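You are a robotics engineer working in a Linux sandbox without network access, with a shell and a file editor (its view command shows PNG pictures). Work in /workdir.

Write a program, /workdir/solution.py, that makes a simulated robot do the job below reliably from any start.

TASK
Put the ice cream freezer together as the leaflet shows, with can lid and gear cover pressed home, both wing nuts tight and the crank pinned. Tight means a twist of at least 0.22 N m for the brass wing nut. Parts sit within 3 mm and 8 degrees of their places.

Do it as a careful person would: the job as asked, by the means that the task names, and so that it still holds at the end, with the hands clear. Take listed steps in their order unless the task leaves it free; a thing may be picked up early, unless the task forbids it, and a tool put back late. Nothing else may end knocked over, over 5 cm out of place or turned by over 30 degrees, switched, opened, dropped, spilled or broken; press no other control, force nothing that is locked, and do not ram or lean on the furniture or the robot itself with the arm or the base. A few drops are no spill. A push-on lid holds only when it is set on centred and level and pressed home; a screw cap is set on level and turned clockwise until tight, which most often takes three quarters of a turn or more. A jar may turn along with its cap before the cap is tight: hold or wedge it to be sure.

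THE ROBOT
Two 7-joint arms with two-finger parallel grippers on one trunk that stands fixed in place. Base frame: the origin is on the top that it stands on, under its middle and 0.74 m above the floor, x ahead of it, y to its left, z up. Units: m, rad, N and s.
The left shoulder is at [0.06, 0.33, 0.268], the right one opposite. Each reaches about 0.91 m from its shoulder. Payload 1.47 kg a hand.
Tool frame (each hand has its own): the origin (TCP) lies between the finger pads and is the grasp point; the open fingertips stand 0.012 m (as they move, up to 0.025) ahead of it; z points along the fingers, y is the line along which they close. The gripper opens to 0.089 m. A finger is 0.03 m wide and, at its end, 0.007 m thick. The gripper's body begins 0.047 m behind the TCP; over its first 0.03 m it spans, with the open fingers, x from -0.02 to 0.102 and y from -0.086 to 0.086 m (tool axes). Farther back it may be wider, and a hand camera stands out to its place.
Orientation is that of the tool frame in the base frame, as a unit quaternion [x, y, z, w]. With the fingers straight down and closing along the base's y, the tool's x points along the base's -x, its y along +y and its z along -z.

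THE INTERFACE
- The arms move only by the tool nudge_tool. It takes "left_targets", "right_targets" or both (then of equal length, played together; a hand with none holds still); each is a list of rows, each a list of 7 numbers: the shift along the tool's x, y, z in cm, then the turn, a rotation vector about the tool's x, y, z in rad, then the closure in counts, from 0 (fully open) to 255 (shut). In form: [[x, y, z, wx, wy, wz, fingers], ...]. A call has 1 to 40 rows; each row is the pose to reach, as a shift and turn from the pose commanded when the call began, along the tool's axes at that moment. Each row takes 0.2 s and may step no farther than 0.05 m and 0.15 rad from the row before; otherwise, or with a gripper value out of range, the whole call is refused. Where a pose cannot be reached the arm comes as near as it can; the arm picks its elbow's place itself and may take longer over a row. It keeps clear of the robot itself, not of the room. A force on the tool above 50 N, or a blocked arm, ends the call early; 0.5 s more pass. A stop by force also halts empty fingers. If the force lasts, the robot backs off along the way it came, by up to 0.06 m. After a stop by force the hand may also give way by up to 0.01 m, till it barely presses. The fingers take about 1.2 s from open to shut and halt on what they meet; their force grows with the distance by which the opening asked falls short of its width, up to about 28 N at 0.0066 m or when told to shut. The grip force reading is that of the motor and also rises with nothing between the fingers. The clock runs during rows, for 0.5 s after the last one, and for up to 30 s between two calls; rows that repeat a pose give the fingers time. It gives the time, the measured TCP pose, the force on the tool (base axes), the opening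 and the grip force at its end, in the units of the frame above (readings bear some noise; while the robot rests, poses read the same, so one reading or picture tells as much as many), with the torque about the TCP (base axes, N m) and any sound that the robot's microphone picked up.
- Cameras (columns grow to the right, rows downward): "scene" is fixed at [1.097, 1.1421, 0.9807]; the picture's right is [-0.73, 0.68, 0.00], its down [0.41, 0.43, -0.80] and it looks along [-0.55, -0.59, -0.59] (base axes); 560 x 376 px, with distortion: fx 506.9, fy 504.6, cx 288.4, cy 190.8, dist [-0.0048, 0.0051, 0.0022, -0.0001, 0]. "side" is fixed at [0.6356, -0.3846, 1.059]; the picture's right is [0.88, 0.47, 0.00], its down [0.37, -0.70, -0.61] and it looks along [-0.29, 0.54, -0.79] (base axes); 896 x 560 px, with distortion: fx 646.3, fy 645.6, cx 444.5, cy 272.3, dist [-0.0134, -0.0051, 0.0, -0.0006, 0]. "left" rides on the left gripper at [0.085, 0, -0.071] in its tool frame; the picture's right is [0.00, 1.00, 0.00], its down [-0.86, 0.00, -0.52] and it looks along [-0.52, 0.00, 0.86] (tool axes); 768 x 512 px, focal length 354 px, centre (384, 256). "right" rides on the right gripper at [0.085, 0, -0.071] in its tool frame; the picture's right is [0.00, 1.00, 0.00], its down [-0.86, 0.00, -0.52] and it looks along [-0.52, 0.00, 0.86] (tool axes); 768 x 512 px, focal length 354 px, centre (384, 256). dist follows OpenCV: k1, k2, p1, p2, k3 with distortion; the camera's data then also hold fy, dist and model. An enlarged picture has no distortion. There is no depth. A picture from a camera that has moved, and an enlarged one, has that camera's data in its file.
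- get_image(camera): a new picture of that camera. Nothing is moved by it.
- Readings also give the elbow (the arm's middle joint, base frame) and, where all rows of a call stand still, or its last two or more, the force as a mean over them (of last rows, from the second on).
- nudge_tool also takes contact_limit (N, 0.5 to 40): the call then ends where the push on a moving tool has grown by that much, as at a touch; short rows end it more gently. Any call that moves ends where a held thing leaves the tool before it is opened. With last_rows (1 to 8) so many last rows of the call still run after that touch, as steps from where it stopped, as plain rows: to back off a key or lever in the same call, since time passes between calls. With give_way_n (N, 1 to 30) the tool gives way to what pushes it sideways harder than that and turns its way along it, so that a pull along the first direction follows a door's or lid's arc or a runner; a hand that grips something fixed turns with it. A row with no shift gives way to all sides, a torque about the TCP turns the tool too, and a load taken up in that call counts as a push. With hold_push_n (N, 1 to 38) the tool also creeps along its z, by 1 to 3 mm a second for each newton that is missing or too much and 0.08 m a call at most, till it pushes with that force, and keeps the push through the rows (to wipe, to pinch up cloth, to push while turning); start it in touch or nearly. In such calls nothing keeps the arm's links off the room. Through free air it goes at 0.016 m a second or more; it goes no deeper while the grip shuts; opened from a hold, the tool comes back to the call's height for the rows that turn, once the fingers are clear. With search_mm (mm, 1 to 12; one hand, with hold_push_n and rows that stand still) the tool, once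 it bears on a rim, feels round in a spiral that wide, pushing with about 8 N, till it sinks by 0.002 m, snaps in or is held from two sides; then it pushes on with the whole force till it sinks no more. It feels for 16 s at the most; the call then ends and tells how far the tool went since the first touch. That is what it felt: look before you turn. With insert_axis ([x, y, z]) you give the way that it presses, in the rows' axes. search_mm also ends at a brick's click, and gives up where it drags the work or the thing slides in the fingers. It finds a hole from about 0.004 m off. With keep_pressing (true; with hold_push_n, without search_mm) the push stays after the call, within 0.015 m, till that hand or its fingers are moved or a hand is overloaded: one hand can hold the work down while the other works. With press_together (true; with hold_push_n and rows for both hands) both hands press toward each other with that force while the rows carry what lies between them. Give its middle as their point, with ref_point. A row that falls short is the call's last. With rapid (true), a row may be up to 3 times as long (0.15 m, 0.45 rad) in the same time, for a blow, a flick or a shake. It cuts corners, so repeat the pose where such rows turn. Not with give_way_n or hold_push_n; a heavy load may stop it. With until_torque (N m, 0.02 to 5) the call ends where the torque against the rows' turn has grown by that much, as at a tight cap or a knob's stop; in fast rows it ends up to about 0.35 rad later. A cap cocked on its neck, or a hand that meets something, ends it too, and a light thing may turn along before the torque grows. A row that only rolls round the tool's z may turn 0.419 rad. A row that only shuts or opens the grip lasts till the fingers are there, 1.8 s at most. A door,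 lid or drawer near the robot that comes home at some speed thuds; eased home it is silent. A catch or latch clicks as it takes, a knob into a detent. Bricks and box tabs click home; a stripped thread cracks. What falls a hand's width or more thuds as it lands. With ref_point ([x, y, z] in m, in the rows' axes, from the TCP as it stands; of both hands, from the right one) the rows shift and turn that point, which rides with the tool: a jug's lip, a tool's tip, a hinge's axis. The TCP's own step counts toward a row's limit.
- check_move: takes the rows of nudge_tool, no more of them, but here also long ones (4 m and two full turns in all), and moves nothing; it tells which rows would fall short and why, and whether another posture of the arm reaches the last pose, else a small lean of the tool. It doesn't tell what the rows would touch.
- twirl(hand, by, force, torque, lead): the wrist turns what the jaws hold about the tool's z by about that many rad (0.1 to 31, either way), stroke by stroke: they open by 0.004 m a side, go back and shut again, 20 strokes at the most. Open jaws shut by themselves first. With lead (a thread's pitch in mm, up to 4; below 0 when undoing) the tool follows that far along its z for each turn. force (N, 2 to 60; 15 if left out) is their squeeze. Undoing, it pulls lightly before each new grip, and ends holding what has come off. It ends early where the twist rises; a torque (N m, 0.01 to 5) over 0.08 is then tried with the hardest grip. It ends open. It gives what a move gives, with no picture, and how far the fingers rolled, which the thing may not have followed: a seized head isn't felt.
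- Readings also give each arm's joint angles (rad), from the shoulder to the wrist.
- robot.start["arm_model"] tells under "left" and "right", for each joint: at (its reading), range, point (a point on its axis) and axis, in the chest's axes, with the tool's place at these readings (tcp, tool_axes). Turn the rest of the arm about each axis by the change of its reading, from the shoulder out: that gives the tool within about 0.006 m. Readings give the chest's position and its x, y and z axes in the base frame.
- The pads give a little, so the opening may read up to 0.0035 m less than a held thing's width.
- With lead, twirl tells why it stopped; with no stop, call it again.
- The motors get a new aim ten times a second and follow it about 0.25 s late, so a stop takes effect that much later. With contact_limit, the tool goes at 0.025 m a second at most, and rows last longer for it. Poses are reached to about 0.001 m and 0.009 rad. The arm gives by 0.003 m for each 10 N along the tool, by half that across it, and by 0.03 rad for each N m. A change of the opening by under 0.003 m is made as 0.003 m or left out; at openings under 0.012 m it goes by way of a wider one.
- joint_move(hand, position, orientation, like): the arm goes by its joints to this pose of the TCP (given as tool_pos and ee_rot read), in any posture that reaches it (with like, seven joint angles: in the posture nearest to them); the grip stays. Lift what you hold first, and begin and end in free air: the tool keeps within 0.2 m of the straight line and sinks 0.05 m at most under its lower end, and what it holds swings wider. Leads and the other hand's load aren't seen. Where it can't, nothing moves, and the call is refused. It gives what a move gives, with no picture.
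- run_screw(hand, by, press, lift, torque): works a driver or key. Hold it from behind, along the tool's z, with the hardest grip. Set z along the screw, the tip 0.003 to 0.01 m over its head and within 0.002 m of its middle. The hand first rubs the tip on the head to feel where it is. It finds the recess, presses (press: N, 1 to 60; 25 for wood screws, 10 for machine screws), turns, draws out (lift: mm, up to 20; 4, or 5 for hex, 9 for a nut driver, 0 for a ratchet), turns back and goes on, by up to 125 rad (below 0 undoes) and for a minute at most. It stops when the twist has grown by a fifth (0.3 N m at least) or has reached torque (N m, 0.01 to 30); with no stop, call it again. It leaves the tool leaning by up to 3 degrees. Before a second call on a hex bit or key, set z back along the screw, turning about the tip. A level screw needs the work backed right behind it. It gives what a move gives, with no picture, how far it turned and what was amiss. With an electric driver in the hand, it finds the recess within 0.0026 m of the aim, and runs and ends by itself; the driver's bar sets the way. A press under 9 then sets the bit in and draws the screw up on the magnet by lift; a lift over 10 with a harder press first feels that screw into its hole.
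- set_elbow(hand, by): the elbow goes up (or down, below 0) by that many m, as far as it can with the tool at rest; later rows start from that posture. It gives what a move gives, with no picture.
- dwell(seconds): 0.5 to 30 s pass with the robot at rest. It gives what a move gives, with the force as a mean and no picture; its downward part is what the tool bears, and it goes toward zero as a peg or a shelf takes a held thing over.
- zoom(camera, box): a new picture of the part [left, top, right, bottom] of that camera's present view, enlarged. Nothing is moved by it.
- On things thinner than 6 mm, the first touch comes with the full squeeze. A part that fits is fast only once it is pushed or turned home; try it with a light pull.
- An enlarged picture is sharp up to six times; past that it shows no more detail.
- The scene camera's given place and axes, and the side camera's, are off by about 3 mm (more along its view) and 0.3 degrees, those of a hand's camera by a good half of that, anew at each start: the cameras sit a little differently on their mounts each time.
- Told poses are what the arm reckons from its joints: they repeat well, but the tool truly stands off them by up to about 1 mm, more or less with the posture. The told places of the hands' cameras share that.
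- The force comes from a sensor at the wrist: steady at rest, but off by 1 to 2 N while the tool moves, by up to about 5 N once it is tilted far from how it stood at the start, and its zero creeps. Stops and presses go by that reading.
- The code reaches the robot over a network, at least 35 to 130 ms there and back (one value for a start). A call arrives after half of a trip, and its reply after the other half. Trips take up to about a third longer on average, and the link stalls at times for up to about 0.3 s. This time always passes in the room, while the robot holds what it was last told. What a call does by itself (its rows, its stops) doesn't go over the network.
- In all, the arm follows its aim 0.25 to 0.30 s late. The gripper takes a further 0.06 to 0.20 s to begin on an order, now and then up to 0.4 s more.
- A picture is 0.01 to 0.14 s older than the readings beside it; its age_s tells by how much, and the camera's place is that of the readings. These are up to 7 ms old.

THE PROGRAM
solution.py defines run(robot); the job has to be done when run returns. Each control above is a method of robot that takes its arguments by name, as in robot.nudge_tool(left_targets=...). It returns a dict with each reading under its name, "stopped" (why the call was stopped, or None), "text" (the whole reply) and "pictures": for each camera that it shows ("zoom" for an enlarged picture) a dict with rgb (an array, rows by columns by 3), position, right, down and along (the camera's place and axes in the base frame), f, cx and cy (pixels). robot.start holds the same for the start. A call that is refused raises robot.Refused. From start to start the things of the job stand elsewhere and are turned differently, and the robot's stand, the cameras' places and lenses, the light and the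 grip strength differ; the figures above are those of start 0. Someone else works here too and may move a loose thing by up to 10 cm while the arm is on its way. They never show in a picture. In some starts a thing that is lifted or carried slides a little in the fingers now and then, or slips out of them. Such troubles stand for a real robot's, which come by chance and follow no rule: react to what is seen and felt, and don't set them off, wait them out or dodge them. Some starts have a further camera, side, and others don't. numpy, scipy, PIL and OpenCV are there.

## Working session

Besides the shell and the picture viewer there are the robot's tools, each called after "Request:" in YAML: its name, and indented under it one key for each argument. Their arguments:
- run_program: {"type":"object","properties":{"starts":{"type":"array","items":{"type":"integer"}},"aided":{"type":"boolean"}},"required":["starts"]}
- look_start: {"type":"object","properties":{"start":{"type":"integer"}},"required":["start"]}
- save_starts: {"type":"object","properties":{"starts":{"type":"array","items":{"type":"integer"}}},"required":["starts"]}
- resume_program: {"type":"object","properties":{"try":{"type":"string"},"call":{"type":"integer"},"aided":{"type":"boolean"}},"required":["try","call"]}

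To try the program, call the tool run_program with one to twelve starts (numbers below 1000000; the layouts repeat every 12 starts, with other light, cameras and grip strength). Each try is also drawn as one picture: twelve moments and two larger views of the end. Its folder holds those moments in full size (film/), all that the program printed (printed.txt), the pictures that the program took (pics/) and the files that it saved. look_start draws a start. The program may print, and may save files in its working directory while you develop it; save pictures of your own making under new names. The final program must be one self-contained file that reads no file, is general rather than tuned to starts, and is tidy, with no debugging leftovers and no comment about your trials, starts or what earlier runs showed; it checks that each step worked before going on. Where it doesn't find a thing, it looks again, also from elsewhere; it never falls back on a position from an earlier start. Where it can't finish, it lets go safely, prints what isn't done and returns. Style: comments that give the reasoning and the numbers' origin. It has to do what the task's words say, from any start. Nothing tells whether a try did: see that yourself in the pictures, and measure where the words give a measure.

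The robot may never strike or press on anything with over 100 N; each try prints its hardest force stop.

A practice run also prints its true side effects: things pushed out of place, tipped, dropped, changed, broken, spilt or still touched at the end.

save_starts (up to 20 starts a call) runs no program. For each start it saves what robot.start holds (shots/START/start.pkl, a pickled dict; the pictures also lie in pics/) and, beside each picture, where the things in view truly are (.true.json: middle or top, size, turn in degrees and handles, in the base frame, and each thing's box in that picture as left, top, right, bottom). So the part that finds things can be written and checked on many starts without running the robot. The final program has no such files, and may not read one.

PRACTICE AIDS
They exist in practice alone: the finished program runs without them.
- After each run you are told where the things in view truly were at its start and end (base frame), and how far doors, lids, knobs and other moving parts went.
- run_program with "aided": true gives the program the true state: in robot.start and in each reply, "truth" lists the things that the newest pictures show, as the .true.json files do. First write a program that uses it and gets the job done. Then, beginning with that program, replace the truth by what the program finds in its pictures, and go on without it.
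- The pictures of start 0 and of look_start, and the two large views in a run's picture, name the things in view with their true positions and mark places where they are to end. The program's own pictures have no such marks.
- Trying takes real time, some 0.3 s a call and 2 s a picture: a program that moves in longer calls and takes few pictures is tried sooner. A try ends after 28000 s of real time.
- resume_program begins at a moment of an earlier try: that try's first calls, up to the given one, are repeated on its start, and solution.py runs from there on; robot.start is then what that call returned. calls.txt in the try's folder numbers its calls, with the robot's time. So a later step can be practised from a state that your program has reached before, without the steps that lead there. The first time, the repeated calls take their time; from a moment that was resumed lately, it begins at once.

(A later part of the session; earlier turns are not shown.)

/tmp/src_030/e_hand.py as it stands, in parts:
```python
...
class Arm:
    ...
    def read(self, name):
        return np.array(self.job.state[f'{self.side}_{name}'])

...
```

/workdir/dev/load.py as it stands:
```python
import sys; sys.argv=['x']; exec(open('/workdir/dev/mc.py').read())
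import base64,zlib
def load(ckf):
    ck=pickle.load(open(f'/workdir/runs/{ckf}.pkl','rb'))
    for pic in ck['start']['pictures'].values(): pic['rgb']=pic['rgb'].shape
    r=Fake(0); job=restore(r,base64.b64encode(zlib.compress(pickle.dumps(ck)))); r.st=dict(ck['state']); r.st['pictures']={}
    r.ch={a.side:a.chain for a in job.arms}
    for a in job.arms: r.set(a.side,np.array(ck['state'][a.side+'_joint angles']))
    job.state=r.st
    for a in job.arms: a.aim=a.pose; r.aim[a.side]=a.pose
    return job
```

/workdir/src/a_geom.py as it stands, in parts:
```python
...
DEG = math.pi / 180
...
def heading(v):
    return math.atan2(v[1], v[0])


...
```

```bash
cd /workdir; cat src/d_arm.py
```

```text
# ---------------------------------------------------------------------------
# The robot's own body
# ---------------------------------------------------------------------------

OPEN = 0.0888                       # the fingers' widest opening
SHOULDER_GAP = .004                 # how near the shoulder may come to a thing: what their places may be off by
# The hand camera's pose in the tool frame, as the robot's description gives it.
MOUNT = move(.085, 0, -.071) @ turn(-EY * 31.13 * DEG) @ turn(EZ * 90 * DEG)

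# The links as chains of balls, sized from pictures of the arm: link, first and
# last middle, radius (mm) and count. They hold for the right arm with all joints
# at zero, from the middle of its foot; the left arm is its mirror image.
LINKS = [(0, (0, 0, 25), (0, 0, 25), 68, 1), (0, (0, 0, 70), (0, 0, 220), 49, 6),
         (1, (0, 0, 267), (0, 30, 267), 52, 2),
         (2, (0, 75, 264), (0, 75, 360), 49, 4), (2, (0, 97, 262), (0, 97, 360), 47, 4),
         (2, (0, 45, 380), (0, 0, 385), 50, 2), (2, (0, 0, 430), (0, 0, 430), 46, 1),
         (3, (0, 0, 470), (25, 30, 550), 47, 3), (3, (52, 30, 560), (52, 30, 560), 47, 1),
         (4, (52, -60, 560), (-25, -50, 600), 47, 3), (4, (-25, -40, 630), (-25, 0, 740), 47, 3),
         (5, (-25, 0, 770), (-25, 35, 903), 44, 4),
         (6, (-25, -15, 903), (-101, 0, 898), 46, 3), (6, (-101, 0, 940), (-70, 0, 935), 42, 2)]

# The trunk: a mast that leans back from a plate on a round foot (x, y, z, radius).
TRUNK = np.array([(0, 0, 15, 52), *((x, 0, 80, 42) for x in (-90, -45, 0, 45)),
                  *((-25 - .233 * h, 0, 100 + h, 28) for h in range(30, 900, 35))]) * MM


def fingertip(width):
    """How far the fingertips stand ahead of the TCP: they swing on links 0.055 m long."""
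    return math.sqrt(.055 ** 2 - (width / 2 - .0089) ** 2) - .030


def hand_balls(width):
    """The hand as balls (x, y, z, radius) in the tool frame."""
    half, tip = width / 2 / MM, fingertip(width) / MM
    side = [(x, half + 3.5, tip - z, 3.5) for x in (-12.5, -4, 4, 12.5) for z in (3.5, 11, 19, 27, 35)]
    side += [(0, half + 6, tip - z, 7.5) for z in (19, 29, 39)]
    side += [(0, half + 11, tip - 48, 10), (0, half + 22, tip - 59, 11), (0, 44 + .76 * half, -44 - .55 * half, 10)]
    side += [(x, y, -55, 10) for x in (-15, 15) for y in (14, 43)]
    side += [(0, 28, -74, 28), (0, 22, -105, 33), (0, 16, -135, 39), (-52, 13, -88, 8), (-52, 13, -110, 8)]
    middle = [(94, 0, -80, 21), (70, 0, -98, 11), (50, 0, -112, 11), (0, 0, -170, 42)]
    return np.array(side + [(x, -y, z, r) for x, y, z, r in side] + middle) * MM


@functools.cache
def hand_shape(width):
    """What of the hand may hide things from its camera, a little oversized."""
    half, tip = width / 2 / MM, fingertip(width) / MM
    side = [box(-16, 16, half - .5, half + 8.5, tip - 42, tip), box(-10, 10, half, half + 14, tip - 45, tip - 11),
            put(prism([(half, tip - 36), (half + 17, tip - 38), (58 + .76 * half, -40 - .55 * half), (8, -60)],
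                      -16, 16)[..., [2, 0, 1]])]
    return Shape(*(('hand', put(faces, by=a)) for faces in side for a in (0, 180)),
                 ('hand', box(-27, 27, -55, 55, -100, -44)))


class FingerLines:
    """The four straight pieces of each open finger's outline, for checking the camera's mount."""

    def __init__(self):
        lines = np.array([((-14.05, 44.4, -26), (-14.05, 44.4, 6)), ((-12, 44.4, 10.05), (12, 44.4, 10.05)),
                          ((15, 47, 10.3), (15, 50.5, 10.3)), ((15, 52.15, -6), (15, 52.15, 8))]) * MM
        self.ends = np.concatenate([lines, lines * (1, -1, 1)])
        self.sides = np.tile([EX, -EX], (len(self.ends), 1, 1))
        self.sharp = np.ones(len(self.ends), bool)
        self.faces = np.zeros((0, 3, 3))
        self.middle, self.radius = MOUNT[:3, 3], 0


class Chain:
    """One arm's kinematics, for many postures at once."""

    def __init__(self, start, side):
        model = start['arm_model'][side]
        chest = move(*start['chest position'])
        chest[:3, :3] = np.array(start['chest axes']).T
        points, axes = apply(chest, model['point']), unit(np.array(model['axis']) @ chest[:3, :3].T)
        tool = move(*apply(chest, model['tcp']))
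        tool[:3, :3] = Rotation.from_matrix(chest[:3, :3] @ np.array(model['tool_axes']).T).as_matrix()
        for i, angle in enumerate(model['at']):         # turn every joint back to zero
            back = displaced(np.eye(4), np.r_[0, 0, 0, -angle * axes[i]], points[i])
            points[i + 1:], axes[i + 1:] = apply(back, points[i + 1:]), axes[i + 1:] @ back[:3, :3].T
            tool = back @ tool
        self.points, self.axes, self.tool = points, axes, tool
        self.low, self.high = np.array(model['range']).T
        self.cross = np.cross(np.eye(3), axes[:, None])
        self.mirror = np.sign(axes[0, 2])
        self.foot = points[0] * (1, 1, 0)
        balls = [(k, np.add(a, share * np.subtract(b, a)) * (1, self.mirror, 1) * MM + self.foot, r * MM)
                 for k, a, b, r, n in LINKS for share in np.linspace(0, 1, n)]
        self.link, self.middles, self.radii = (np.array(x) for x in zip(*balls))

    def frames(self, Q):
        """How each of the eight links is moved from the zero posture."""
        step = np.tile(np.eye(4), (len(Q), 7, 1, 1))
        step[..., :3, :3] += (np.sin(Q)[..., None, None] * self.cross
                              + (1 - np.cos(Q))[..., None, None] * (self.cross @ self.cross))
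        step[..., :3, 3] = self.points - (step[..., :3, :3] @ self.points[..., None])[..., 0]
        out = np.tile(np.eye(4), (len(Q), 8, 1, 1))
        for i in range(7):
            out[:, i + 1] = out[:, i] @ step[:, i]
        return out

    def pose(self, q):
        return self.frames(q[None])[0, 7] @ self.tool

    def balls(self, Q):
        """The middles of the links' balls, and the tool's poses."""
        F = self.frames(Q)
        links = F[:, self.link]
        return np.einsum('nkij,kj->nki', links[..., :3, :3], self.middles) + links[..., :3, 3], F[:, 7] @ self.tool

    def solve(self, T, Q, rounds):
        """Postures near Q that reach T, by the least joint motion as the robot does it, and which ones do."""
        for k in range(rounds + 1):
            F = self.frames(Q)
            tool = F[:, 7] @ self.tool
            spin = Rotation.from_matrix(T[:3, :3] @ tool[:, :3, :3].transpose(0, 2, 1)).as_rotvec()
            miss = np.c_[T[:3, 3] - tool[:, :3, 3], .2 * spin]
            size = norm(miss)
            if k == rounds or size.max() < 5e-5:
                return Q, size < 3e-4
            axes = np.einsum('nkij,kj->nki', F[:, :7, :3, :3], self.axes)
            points = np.einsum('nkij,kj->nki', F[:, :7, :3, :3], self.points) + F[:, :7, :3, 3]
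            J = np.concatenate([np.cross(axes, tool[:, None, :3, 3] - points), .2 * axes], 2)
            damping = (1e-5 + .002 * size + .05 * size ** 2)[:, None, None] * np.eye(6)
            step = (J @ np.linalg.solve(J.transpose(0, 2, 1) @ J + damping, miss[..., None]))[..., 0]
            step *= np.minimum(1, .5 / (np.abs(step).max(1, keepdims=True) + 1e-9))
            Q = np.clip(Q + step, self.low + .06, self.high - .06)

    def seeds(self, T):
        """Elbow-up postures that point roughly at T, with the shoulder and wrist turned in several ways."""
        toward = self.mirror * heading(T[:3, 3] - .2 * T[:3, 2] - self.foot)
        Q = np.array([(toward + swing, lean, -twist * swing, 1.8, roll, bend, 0)
                      for swing in (-1.5, -1.1, -.7, -.35, 0, .35, .7, 1.1, 1.5)
                      for lean, twist, roll, bend in ((-.25, .8, 0, 1.5), (.5, 1.3, 0, 1.5), (-.25, .8, 1.3, 1.3),
                                                      (-.25, .8, -1.3, 1.3), (-.25, .8, 0, 0))])
        Q = np.clip(Q, self.low + .1, self.high - .1)
        have = (self.frames(Q)[:, 7] @ self.tool)[:, :3, :3].transpose(0, 2, 1) @ T[:3, :3]
        roll = np.arctan2(have[:, 1, 0] - have[:, 0, 1], have[:, 0, 0] + have[:, 1, 1])
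        Q[:, 6] = roll * np.sign(self.axes[6] @ self.tool[:3, 2])
        other = Q[np.abs(Q[:, 6]) > 2.2]
        other[:, 6] -= 2 * math.pi * np.sign(other[:, 6])
        return np.clip(np.concatenate([Q, other]), self.low + .1, self.high - .1)


class Room:
    """What one arm has to keep clear of: things, the wall, the trunk and the other arm in a given posture."""

    def __init__(self, arm, things, other_joints):
        self.chain, self.wall = arm.chain, arm.job.wall
        self.tree = cKDTree(np.concatenate([apply(T, shape.cloud()[0]) for shape, T in things] + [[-9 * EZ]]),
                            balanced_tree=False)
        other = arm.other.chain
        middles, tool = other.balls(other_joints[None])
        far = hand_balls(OPEN)
        far = far[far[:, 3] > .007]
        self.bodies = np.r_[TRUNK, np.c_[middles[0], other.radii], np.c_[apply(tool[0], far[:, :3]), far[:, 3] + .015]]
        self.hand = far
        # The shoulder's bulge cannot dodge a thing, so the first joint cannot pass the angles at which it meets one.
        angles, bulge = np.arange(self.chain.low[0], self.chain.high[0], .04), self.chain.link == 2
        middles = self.chain.balls(np.outer(angles, np.eye(7)[0]))[0][:, bulge]
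        self.barred = angles[self._near(middles, self.chain.radii[bulge]).min(1) < SHOULDER_GAP]

    def holding(self, width, shape=None, hold=None):
        """The same room for the hand at an opening, and with a shape at the pose hold in it."""
        room = copy.copy(self)
        room.hand = hand_balls(width)
        if shape is not None:
            points = shape.cloud()[0]
            points = points[np.unique(np.round(points / (shape.radius / 7)), axis=0, return_index=True)[1]]
            room.hand = np.r_[room.hand, np.c_[apply(hold, points), np.zeros(len(points))]]
        return room

    @staticmethod
    def height(balls, tool):
        """How high the lowest of the balls is over the table, with the tool at a pose."""
        return (apply(tool, balls[:, :3])[:, 2] - balls[:, 3]).min()

    def _near(self, middles, radii):
        return self.tree.query(middles, distance_upper_bound=radii.max() + .04)[0] - radii

    def hand_gap(self, tools, table=0.0):
        """The least distance from the hand and its load to the things and to the height table."""
        tools, radii = np.asarray(tools), self.hand[:, 3]
        middles = self.hand[:, :3] @ tools[:, :3, :3].transpose(0, 2, 1) + tools[:, None, :3, 3]
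        gaps = np.minimum(self._near(middles, radii), middles[..., 2] - radii - table)
        return np.minimum(gaps.min(1), .04)

    def arm_gap(self, Q, margin=0.0):
        """The least spare distance of the links from everything, and of the hand from the robot, less a margin."""
        chain = self.chain
        middles, tools = chain.balls(Q)
        link, radii = chain.link, chain.radii
        hand = self.hand[:, :3] @ tools[:, :3, :3].transpose(0, 2, 1) + tools[:, None, :3, 3]

        def apart(a, ra, b, rb):
            square = (a ** 2).sum(-1)[..., None] + (b ** 2).sum(-1)[..., None, :] - 2 * a @ np.swapaxes(b, -1, -2)
            return (np.sqrt(np.maximum(square, 0)) - ra[:, None] - rb).min((1, 2))

        moving, outer, inner = link >= 2, link >= 5, link <= 2
        # The shoulder link's shape is known best, so it needs the least allowance, and no margin.
        allowance = np.where(link[moving] == 2, SHOULDER_GAP - margin, .012)
        gaps = [(self._near(middles[:, moving], radii[moving]) - allowance).min(1),
                (middles[:, outer, 2] - radii[outer]).min(1) - .02,
                apart(middles[:, moving], radii[moving], self.bodies[:, :3], self.bodies[:, 3]) - .025,
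                apart(hand, self.hand[:, 3], self.bodies[:, :3], self.bodies[:, 3]) - .028,
                apart(middles[:, outer], radii[outer], middles[:, inner], radii[inner]) - .015,
                apart(hand, self.hand[:, 3], middles[:, link <= 4], radii[link <= 4]) - .012]
        # The railing behind the table is 0.39 m high, and its posts are higher.
        beyond = np.concatenate([middles[:, moving], hand], 1)
        size = np.r_[radii[moving], self.hand[:, 3]]
        for normal, offset in self.wall:
            gaps.append((beyond @ normal - offset - size + np.clip(beyond[..., 2] - size - .41, 0, .06)).min(1))
        return np.minimum(np.min(gaps, 0) - margin, .04)

    def postures(self, poses, now, start=None):
        """The best posture from which the tool can go straight through poses: (cost, first, last) or None."""
        chain = self.chain
        # Stretched out, the arm holds the point 0.25 m behind the TCP 0.72 m from its shoulder.
        if any(norm(apply(T, -.25 * EZ) - chain.points[1]) > .72 for T in poses):
            return None
        Q = np.r_[chain.seeds(poses[0]), now[None]] if start is None else start[None]
        Q, good = chain.solve(poses[0], Q, 25)
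        if (np.abs(now[0] - self.barred) > .04).all():
            good &= ((Q[:, :1] - self.barred) * (now[0] - self.barred) > 0).all(1)
        Q = Q[good]
        Q = Q[np.unique(np.round(Q / .12).astype(int), axis=0, return_index=True)[1]]
        first, cost = Q, np.zeros(len(Q))
        for T in poses[:1] + line(poses, .05, .4):
            if not len(Q):
                return None
            before = Q
            Q, good = chain.solve(T, Q, 6)
            gap = self.arm_gap(Q)
            spare = np.minimum(Q - chain.low, chain.high - Q).min(1)
            good &= (gap > 0) & (spare > .09) & (Q[:, 3] > .3) & (np.abs(Q - before).max(1) < .6)
            # Dear are a tight fit, a joint near its end, and an elbow that is stretched, folded or far to the side.
            here = (3 * np.clip(1 - gap / .03, 0, 1) ** 2 + 4 * np.clip(1 - spare / .45, 0, 1) ** 2
                    + 4 * np.clip(.8 - Q[:, 3], 0, 1) + 15 * np.clip(Q[:, 3] - 2.7, 0, 1)
                    + 2 * np.abs(np.sin(Q[:, 1]) * Q[:, 2]) + .15 * np.abs(Q[:, 4]))
            Q, first, cost = Q[good], first[good], np.maximum(cost, here)[good]
        if not len(Q):
            return None
        # With the upper arm upright the robot cannot tell the first joint's share from the third's.
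        cost = cost + .25 * np.abs(first - now).max(1) + .15 * np.abs(first - now).sum(1) + (np.abs(first[:, 1]) < .05)
        k = cost.argmin()
        return cost[k], first[k], Q[k]

    def route(self, a, b):
        """Postures from a to b with free straight ways between them (two growing trees), or None."""
        chain, rng = self.chain, np.random.default_rng(0)
        ends = np.array([a, b])
        arm_ends, hand_ends = self.arm_gap(ends, .004), self.hand_gap(chain.balls(ends)[1])

        def free(p, q):
            """The share of the way from p to q that is free."""
            share = np.linspace(0, 1, int(np.abs(q - p) @ (.7, .7, .5, .5, .3, .3, .2) / .02) + 2)
            Q = p + share[:, None] * (q - p)
            # Close to its ends a way need not be freer than they are.
            off = norm(Q[:, None] - ends)
            bad = ((self.arm_gap(Q, .004) < np.minimum(0, (arm_ends - .001 + .02 * off).min(1)))
                   | (self.hand_gap(chain.balls(Q)[1]) < np.minimum(.025, (hand_ends - .002 + .04 * off).min(1))))
            return share[max(bad.argmax() - 2, 0)] if bad.any() else 1

        if free(a, b) == 1:
            return [a, b]
        trees = [[[a]], [[b]]]
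        for tree in trees:                  # going straight up first is most often the way out
            for _ in range(4):
                last = tree[-1][-1]
                Q, good = chain.solve(move(z=.06) @ chain.pose(last), last[None], 10)
                if good[0] and free(last, Q[0]) == 1:
                    tree.append(tree[-1] + [Q[0]])

        def grow(tree, goal):
            branch = min(tree, key=lambda way: norm(way[-1] - goal))
            share = free(branch[-1], goal)
            if share > 0:
                tree.append(branch + [branch[-1] + share * (goal - branch[-1])])
            return share

        pairs = sorted(((p, q) for p in trees[0] for q in trees[1]), key=lambda pair: len(pair[0]) + len(pair[1]))
        way = next((p + q[::-1] for p, q in pairs if free(p[-1], q[-1]) == 1), None)
        for k in range(0 if way else 500):
            goal = trees[0][rng.integers(len(trees[0]))][-1], trees[1][rng.integers(len(trees[1]))][-1]
            goal = goal[0] + rng.random(7) * (goal[1] - goal[0]) + rng.normal(size=7) * (.15 + k / 800)
            goal = np.clip(goal, chain.low + .1, chain.high - .1)
            if grow(trees[k % 2], goal) > 0 and grow(trees[1 - k % 2], trees[k % 2][-1][-1]) == 1:
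                way = trees[0][-1] + trees[1][-1][-2::-1]
                break
        if way is None:
            return None
        short = [0]
        while short[-1] < len(way) - 1:
            short.append(next(k for k in range(len(way) - 1, short[-1], -1)
                              if k == short[-1] + 1 or free(way[short[-1]], way[k]) == 1))
        return [way[k] for k in short]
```

```bash
cd /workdir; for s in 036_start61 036_start63 036_start62 036_start64 036_start58 034_start49 034_start51; do echo == $s; grep -E "TUBMOVE|make_room|(locate|sight|examine) tub" runs/$s/log.txt | cut -c1-140; done; cat > /tmp/t1.py <<'EOF'
exec(open('/workdir/dev/load.py').read())
import glob
for run in sorted(os.listdir('/workdir/runs')):
    if run[:3] not in ('034','036'): continue
    row=[]
    for f in sorted(glob.glob(f'/workdir/runs/{run}/ck_0*.pkl')):
        ck=pickle.load(open(f,'rb'))
        T=ck['places']['tub'] if 'places' in ck else ck['job']['places']['tub']
        row.append('%s %.0f,%.0f/%.1f'%(os.path.basename(f)[8:11],T[0,3]*1e3,T[1,3]*1e3,heading(T[:3,0])/DEG))
    say(run,' | '.join(dict((r[:3],r) for r in row).values()))
EOF
timeout 200 python3 /tmp/t1.py
```

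```text
== 036_start61
TUBMOVE [ 39. -14.   0.] 24 deg 2.6s
  fit#3 locate tub n=1 q=[0.59] d= [0.41 0.43 0.19] r= [ 0.11 -0.13  0.13]
  fit#4 locate tub n=1 q=[0.54] d= [-0.11 -0.43  0.07] r= [-0.03  0.04  0.02]
30 t=50.8 make_room r [351.7 238.6 193.9] F [-3.5 -2.1  0.1] M [ 0.13 -0.03  0.26] w=10.8 {'contact_limit': 25} 
  fit#5 locate tub n=1 q=[0.65] d= [-0.1  -0.1   0.06] r= [ 0.15 -0.15  0.06]
  fit#12 sight tub n=3 q=[0.53 0.72 0.44] d= [ 0.11 -0.64 -0.03] r= [-0.02  0.08 -0.08]
  fit#51 sight tub n=2 q=[0.52 0.43] d= [ 0.65  0.73 -0.61] r= [-0.03  0.06 -0.02]
  fit#77 sight tub n=2 q=[0.68 0.55] d= [ 0.24 -0.97  0.5 ] r= [-0.01 -0.01 -0.12]
  fit#139 sight tub n=2 q=[0.59 0.66] d= [ 0.36 -1.88  0.45] r= [0.02 0.02 0.48]
== 036_start63
TUBMOVE [ 32. -27.   0.] 0 deg 3.1s
  fit#3 locate tub n=1 q=[0.6] d= [ 0.94 -0.43  0.04] r= [ 0.02 -0.18 -0.06]
  fit#4 locate tub n=1 q=[0.52] d= [-0.23 -0.08  0.15] r= [0.01 0.05 0.01]
30 t=46.0 make_room r [361.4 167.5 194.5] F [-4.6  3.1  1.6] M [-0.25  0.15  0.06] w=10.9 {'contact_limit': 25} 
  fit#5 locate tub n=1 q=[0.63] d= [ 0.64 -0.34 -0.34] r= [-0.25 -0.07 -0.07]
  fit#12 sight tub n=3 q=[0.52 0.53 0.59] d= [-0.    0.39  0.34] r= [-0.02  0.02 -0.05]
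  fit#44 sight tub n=6 q=[0.34 0.43 0.91 0.48 0.61 0.  ] d= [-0.05  1.22 -0.6 ] r= [-0.   -0.06  0.15]
  fit#84 sight tub n=2 q=[0.7  0.65] d= [-0.35 -1.    0.46] r= [-0.01  0.   -0.01]
  fit#172 sight tub n=2 q=[0.72 0.49] d= [-0.24 -0.96  0.52] r= [ 0.03 -0.04 -0.52]
== 036_start62
TUBMOVE [ 21. -36.   0.] 0 deg 2.7s
  fit#3 locate tub n=1 q=[0.6] d= [ 1.4   0.01 -0.47] r= [ 0.08 -0.39  0.32]
  fit#4 locate tub n=1 q=[0.64] d= [-0.23  0.06 -0.36] r= [ 0.24 -0.02  0.03]
30 t=49.2 make_room r [364.  168.4 195.1] F [-2.6  3.1 -0.5] M [ 0.16 -0.1  -0.1 ] w=10.8 {'contact_limit': 25} 
  fit#5 locate tub n=1 q=[0.67] d= [0.5  0.26 0.27] r= [-0.04 -0.13 -0.15]
  fit#12 sight tub n=3 q=[0.52 0.51 0.57] d= [0.24 0.65 0.11] r= [-0.05 -0.12 -0.31]
  fit#25 examine tub n=2 q=[0.69 0.63] d= [-1.02 -1.29 -0.51] r= [0.28 0.06 0.31]
  fit#123 sight tub n=5 q=[0.5  0.19 0.   0.59 0.  ] d= [-0.89  1.67 -0.75] r= [0.   0.08 0.22]
  fit#231 sight tub n=3 q=[0.67 0.42 0.  ] d= [ 0.03 -0.   -0.05] r= [ 0.02  0.   -0.01]
  fit#329 sight tub n=6 q=[0.38 0.33 0.   0.51 0.56 0.09] d= [-0.08  0.17 -0.07] r= [ 0.04  0.08 -0.16]
  fit#337 sight tub n=5 q=[0.53 0.53 0.21 0.49 0.05] d= [ 0.25 -0.53  0.02] r= [-0.04  0.01 -0.04]
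  fit#369 sight tub n=5 q=[0.53 0.68 0.   0.32 0.  ] d= [-0.15  0.41  0.13] r= [ 0.01  0.01 -0.05]
  fit#401 sight tub n=5 q=[0.64 0.67 0.   0.48 0.  ] d= [-0.14  0.07 -0.09] r= [ 0.03 -0.09  0.3 ]
  fit#409 sight tub n=3 q=[0.57 0.32 0.  ] d= [ 0.36 -0.51  0.24] r= [-0.   -0.05 -0.29]
  fit#441 sight tub n=3 q=[0.5  0.37 0.  ] d= [-0.41  0.27 -0.2 ] r= [-0.    0.06  0.22]
  fit#456 sight tub n=3 q=[0.41 0.53 0.  ] d= [ 0.02 -0.16 -0.03] r= [-0.    0.02  0.26]
  fit#464 sight tub n=5 q=[0.55 0.17 0.   0.38 0.  ] d= [3.12 1.85 0.04] r= [-0.01 -0.07 -1.2 ]
  fit#472 sight tub n=3 q=[0.43 0.26 0.  ] d= [ 1.31  1.25 -0.34] r= [-0.   -0.02  0.39]
  fit#485 sight tub n=5 q=[0.7  0.26 0.   0.46 0.  ] d= [0.62 2.72 0.25] r= [-0.    0.09  0.34]
  fit#498 sight tub n=5 q=[0.61 0.69 0.   0.52 0.  ] d= [ 0.3  -0.1   0.07] r= [ 0.01  0.05 -0.26]
  fit#530 sight tub n=2 q=[0.46 0.5 ] d= [ 0.09 -0.79  0.87] r= [ 0.01 -0.02  0.  ]
  fit#565 sight tub n=2 q=[0.62 0.55] d= [ 0.26 -0.3   0.08] r= [-0.01 -0.05  0.11]
== 036_start64
TUBMOVE [ 21. -36.   0.] 12 deg 2.7s
  fit#3 locate tub n=1 q=[0.61] d= [-0.3   0.39  0.55] r= [0.18 0.   0.26]
  fit#4 locate tub n=1 q=[0.55] d= [0.42 0.07 0.44] r= [0.11 0.05 0.08]
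30 t=45.1 make_room r [337.7 159.5 194.6] F [-4.6  1.9  0.1] M [0.17 0.08 0.09] w=10.9 {'contact_limit': 25} 
  fit#5 locate tub n=1 q=[0.63] d= [-0.39 -0.1   0.14] r= [-0.03  0.09 -0.16]
  fit#12 sight tub n=3 q=[0.54 0.54 0.43] d= [ 0.38  0.44 -0.33] r= [ 0.   -0.1   0.05]
  fit#44 sight tub n=5 q=[0.46 0.59 0.24 0.35 0.92] d= [-0.03 -0.33  1.24] r= [-0.06  0.01  0.15]
  fit#63 sight tub n=2 q=[0.73 0.66] d= [ 0.08  0.54 -0.04] r= [-0.   -0.   -0.19]
  fit#93 sight tub n=2 q=[0.65 0.51] d= [-0.48 -0.68  0.94] r= [ 0.    0.05 -0.57]
== 036_start58
TUBMOVE [ 21. -36.   0.] 0 deg 2.7s
  fit#3 locate tub n=1 q=[0.66] d= [-0.3  -0.05  0.2 ] r= [0.05 0.18 0.1 ]
  fit#4 locate tub n=1 q=[0.59] d= [-0.21 -0.05  0.5 ] r= [-0.07  0.11  0.09]
30 t=46.9 make_room r [321.7 134.1 194.9] F [-3.8  3.3 -0.4] M [0.08 0.07 0.17] w=10.9 {'contact_limit': 25} 
  fit#5 locate tub n=1 q=[0.66] d= [ 0.55 -0.45  0.15] r= [-0.11 -0.18  0.04]
  fit#17 sight tub n=4 q=[0.5  0.63 0.68 0.52] d= [ 0.63 -0.18 -0.02] r= [ 0.01 -0.16 -0.04]
  fit#48 sight tub n=6 q=[0.5  0.53 0.85 0.46 0.62 0.85] d= [-0.37  1.34  0.29] r= [-0.3   0.06  0.19]
  fit#66 sight tub n=2 q=[0.75 0.77] d= [-0.1  -0.6   0.51] r= [ 0.   -0.   -0.28]
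  fit#83 examine tub n=2 q=[0.68 0.69] d= [-0.96  1.64 -0.38] r= [ 0.37  0.03 -1.4 ]
  fit#98 sight tub n=2 q=[0.74 0.41] d= [0.14 0.69 0.32] r= [0.07 0.03 0.16]
== 034_start49
TUBMOVE [ 39. -14.   0.] 24 deg 2.5s
  fit#3 locate tub n=1 q=[0.61] d= [-0.47  0.05  0.18] r= [ 0.15 -0.25  0.22]
  fit#4 locate tub n=1 q=[0.57] d= [0.33 0.11 0.16] r= [ 0.07  0.02 -0.07]
30 t=47.8 make_room r [351.8 239.5 194. ] F [-3.7 -2.1  0.4] M [-0.16  0.11  0.25] w=10.8 {'contact_limit': 25} 
  fit#5 locate tub n=1 q=[0.67] d= [ 0.26 -0.54 -0.37] r= [ 0.19 -0.55 -0.09]
  fit#12 sight tub n=3 q=[0.53 0.65 0.56] d= [-0.21 -0.46 -0.45] r= [-0.04  0.03 -0.02]
  fit#134 examine tub n=2 q=[0.58 0.51] d= [-1.28 -1.29 -0.46] r= [ 0.09  0.14 -0.24]
  fit#147 sight tub n=6 q=[0.39 0.51 0.   0.45 0.39 0.23] d= [ 0.35 -0.17  0.43] r= [-0.05  0.04  0.13]
  fit#217 sight tub n=2 q=[0.69 0.57] d= [ 0.46  0.22 -0.07] r= [-0.01 -0.   -0.01]
  fit#377 sight tub n=2 q=[0.65 0.74] d= [0.32 0.37 0.4 ] r= [-0.07  0.13  0.2 ]
== 034_start51
TUBMOVE [ 32. -27.   0.] 0 deg 2.8s
  fit#3 locate tub n=1 q=[0.64] d= [-0.13 -0.02  0.12] r= [0.01 0.09 0.29]
  fit#4 locate tub n=1 q=[0.72] d= [-0.37 -0.25  0.22] r= [-0.13 -0.05 -0.11]
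30 t=44.9 make_room r [297.6 144.6 194.2] F [-5.2  1.4 -0.2] M [0.   0.07 0.45] w=10.8 {'contact_limit': 25} 
  fit#5 locate tub n=1 q=[0.66] d= [-0.5   0.05 -0.26] r= [ 0.09 -0.26 -0.03]
  fit#12 sight tub n=3 q=[0.61 0.65 0.66] d= [ 0.02 -0.1  -0.26] r= [ 0.05  0.07 -0.09]
  fit#43 sight tub n=6 q=[0.63 0.51 0.   0.42 0.56 0.11] d= [-0.59 -0.25 -0.49] r= [ 0.    0.04 -0.04]
  fit#68 sight tub n=2 q=[0.48 0.56] d= [ 0.12 -0.23  0.26] r= [-0.   -0.01  0.27]
  fit#98 sight tub n=2 q=[0.69 0.54] d= [-0.87 -1.13  0.63] r= [ 0.    0.   -0.46]
034_start48 can 276,244/13.1 | das 276,243/13.2 | lid 277,242/13.2 | fra 276,244/13.2 | nut 276,243/13.0 | gea 276,243/13.2 | cov 276,244/13.0 | cra 275,243/12.7 | pin 277,244/12.9
034_start49 can 287,299/24.6 | das 287,298/24.5 | lid 287,299/24.5 | fra 288,299/24.5 | nut 285,298/23.8 | gea 285,298/24.0 | cov 285,299/24.5 | cra 285,298/24.5
034_start50 can 296,228/1.7 | das 297,228/1.5 | lid 297,227/1.5 | fra 296,228/1.5 | nut 295,230/1.9 | gea 295,228/2.2 | cov 296,229/1.6 | cra 296,229/1.6 | pin 297,229/1.7
034_start51 can 299,233/-2.2 | das 299,233/-2.3 | lid 300,234/-2.3 | fra 300,233/-2.3 | nut 299,233/-2.0 | gea 299,233/-2.5 | cov 299,234/-1.9 | cra 300,234/-1.5 | pin 299,234/-1.9
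034_start52 can 264,208/10.1 | das 265,208/10.3 | lid 264,209/10.3 | fra 265,209/10.3 | nut 265,210/10.7 | gea 263,210/9.2 | cov 265,209/9.6 | cra 264,211/9.5 | pin 265,208/9.4
034_start53 can 273,223/10.1 | das 275,223/10.4 | lid 275,224/10.4 | fra 274,223/10.4 | nut 274,223/10.5 | gea 274,222/9.6 | cov 273,223/10.2 | cra 274,223/10.3 | pin 273,225/10.3
034_start54 can 386,38/-50.0 | das 386,38/-50.0 | lid 386,38/-50.0 | fra 387,38/-50.0 | nut 386,37/-50.1
034_start55 can 278,211/-0.8 | das 280,210/-0.7 | lid 281,211/-0.7 | fra 279,210/-0.7 | nut 279,211/-1.0 | gea 279,211/-1.0 | cov 279,211/-0.7 | cra 279,211/-0.5 | pin 279,212/-0.8
034_start56 can 274,202/-2.8 | das 275,202/-2.8 | lid 273,202/-2.8 | fra 274,202/-2.8 | nut 274,201/-2.9 | gea 274,202/-2.7 | cov 275,200/-3.3 | cra 275,200/-3.2 | pin 275,201/-3.3
034_start57 can 465,171/-42.2 | das 465,171/-41.9 | lid 465,172/-41.9 | fra 465,172/-41.9 | nut 465,172/-42.3
036_start58 can 288,215/0.4 | das 289,215/0.4 | lid 289,215/0.4 | fra 289,215/0.4 | nut 287,216/-1.1 | gea 287,217/-1.0 | cov 288,215/-0.7 | cra 288,216/-0.6 | pin 287,216/-1.2
036_start59 can 281,228/8.1 | das 280,229/8.0 | lid 279,228/8.0 | fra 280,229/8.0 | nut 281,227/8.0 | gea 280,229/7.8 | cov 281,228/7.9 | cra 281,228/7.7 | pin 280,227/7.8
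036_start60 can 275,243/13.4 | das 276,245/13.4 | lid 277,246/13.4 | fra 275,245/13.4 | nut 275,244/13.5 | gea 276,245/13.5 | cov 276,244/13.9 | cra 276,245/13.9 | pin 275,245/13.9
036_start61 can 287,299/24.8 | das 287,298/24.7 | lid 287,298/24.7 | fra 287,298/24.7 | nut 285,295/29.1 | gea 286,292/29.6 | cov 285,295/29.9 | cra 285,295/29.8 | pin 284,295/29.6
036_start62 can 302,230/0.6 | das 303,232/0.3 | lid 302,231/0.6 | fra 303,230/0.6 | nut 307,237/0.3 | gea 307,236/0.4 | cov 306,237/0.6 | cra 306,237/0.6
036_start63 can 303,234/-3.3 | das 303,234/-3.3 | lid 303,235/-3.3 | fra 303,234/-3.3 | nut 303,235/-3.7 | gea 305,240/-24.1 | cov 306,240/-24.3 | cra 306,240/-24.3 | pin 306,240/-24.0
036_start64 can 265,212/9.1 | das 266,212/9.2 | lid 267,211/9.2 | fra 266,211/9.2 | nut 267,211/9.1 | gea 266,211/8.5 | cov 266,212/8.6 | cra 266,212/8.8 | pin 267,212/8.9
036_start65 can 273,224/10.2 | das 273,224/10.3 | lid 274,225/10.3 | fra 273,224/10.3 | nut 272,224/10.5 | gea 272,223/10.4 | cov 272,224/10.4 | cra 272,224/10.4 | pin 272,224/10.4
036_start66 can 397,74/-49.5 | das 397,74/-49.1 | lid 397,73/-49.1 | fra 398,74/-49.1 | nut 398,75/-49.2
036_start69 can 465,173/-42.1 | das 464,172/-42.0 | lid 464,171/-42.0 | fra 464,172/-42.0 | nut 465,171/-42.2 | gea 465,172/-42.3 | cov 465,173/-42.0 | cra 465,173/-42.0 | pin 466,173/-42.0
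```

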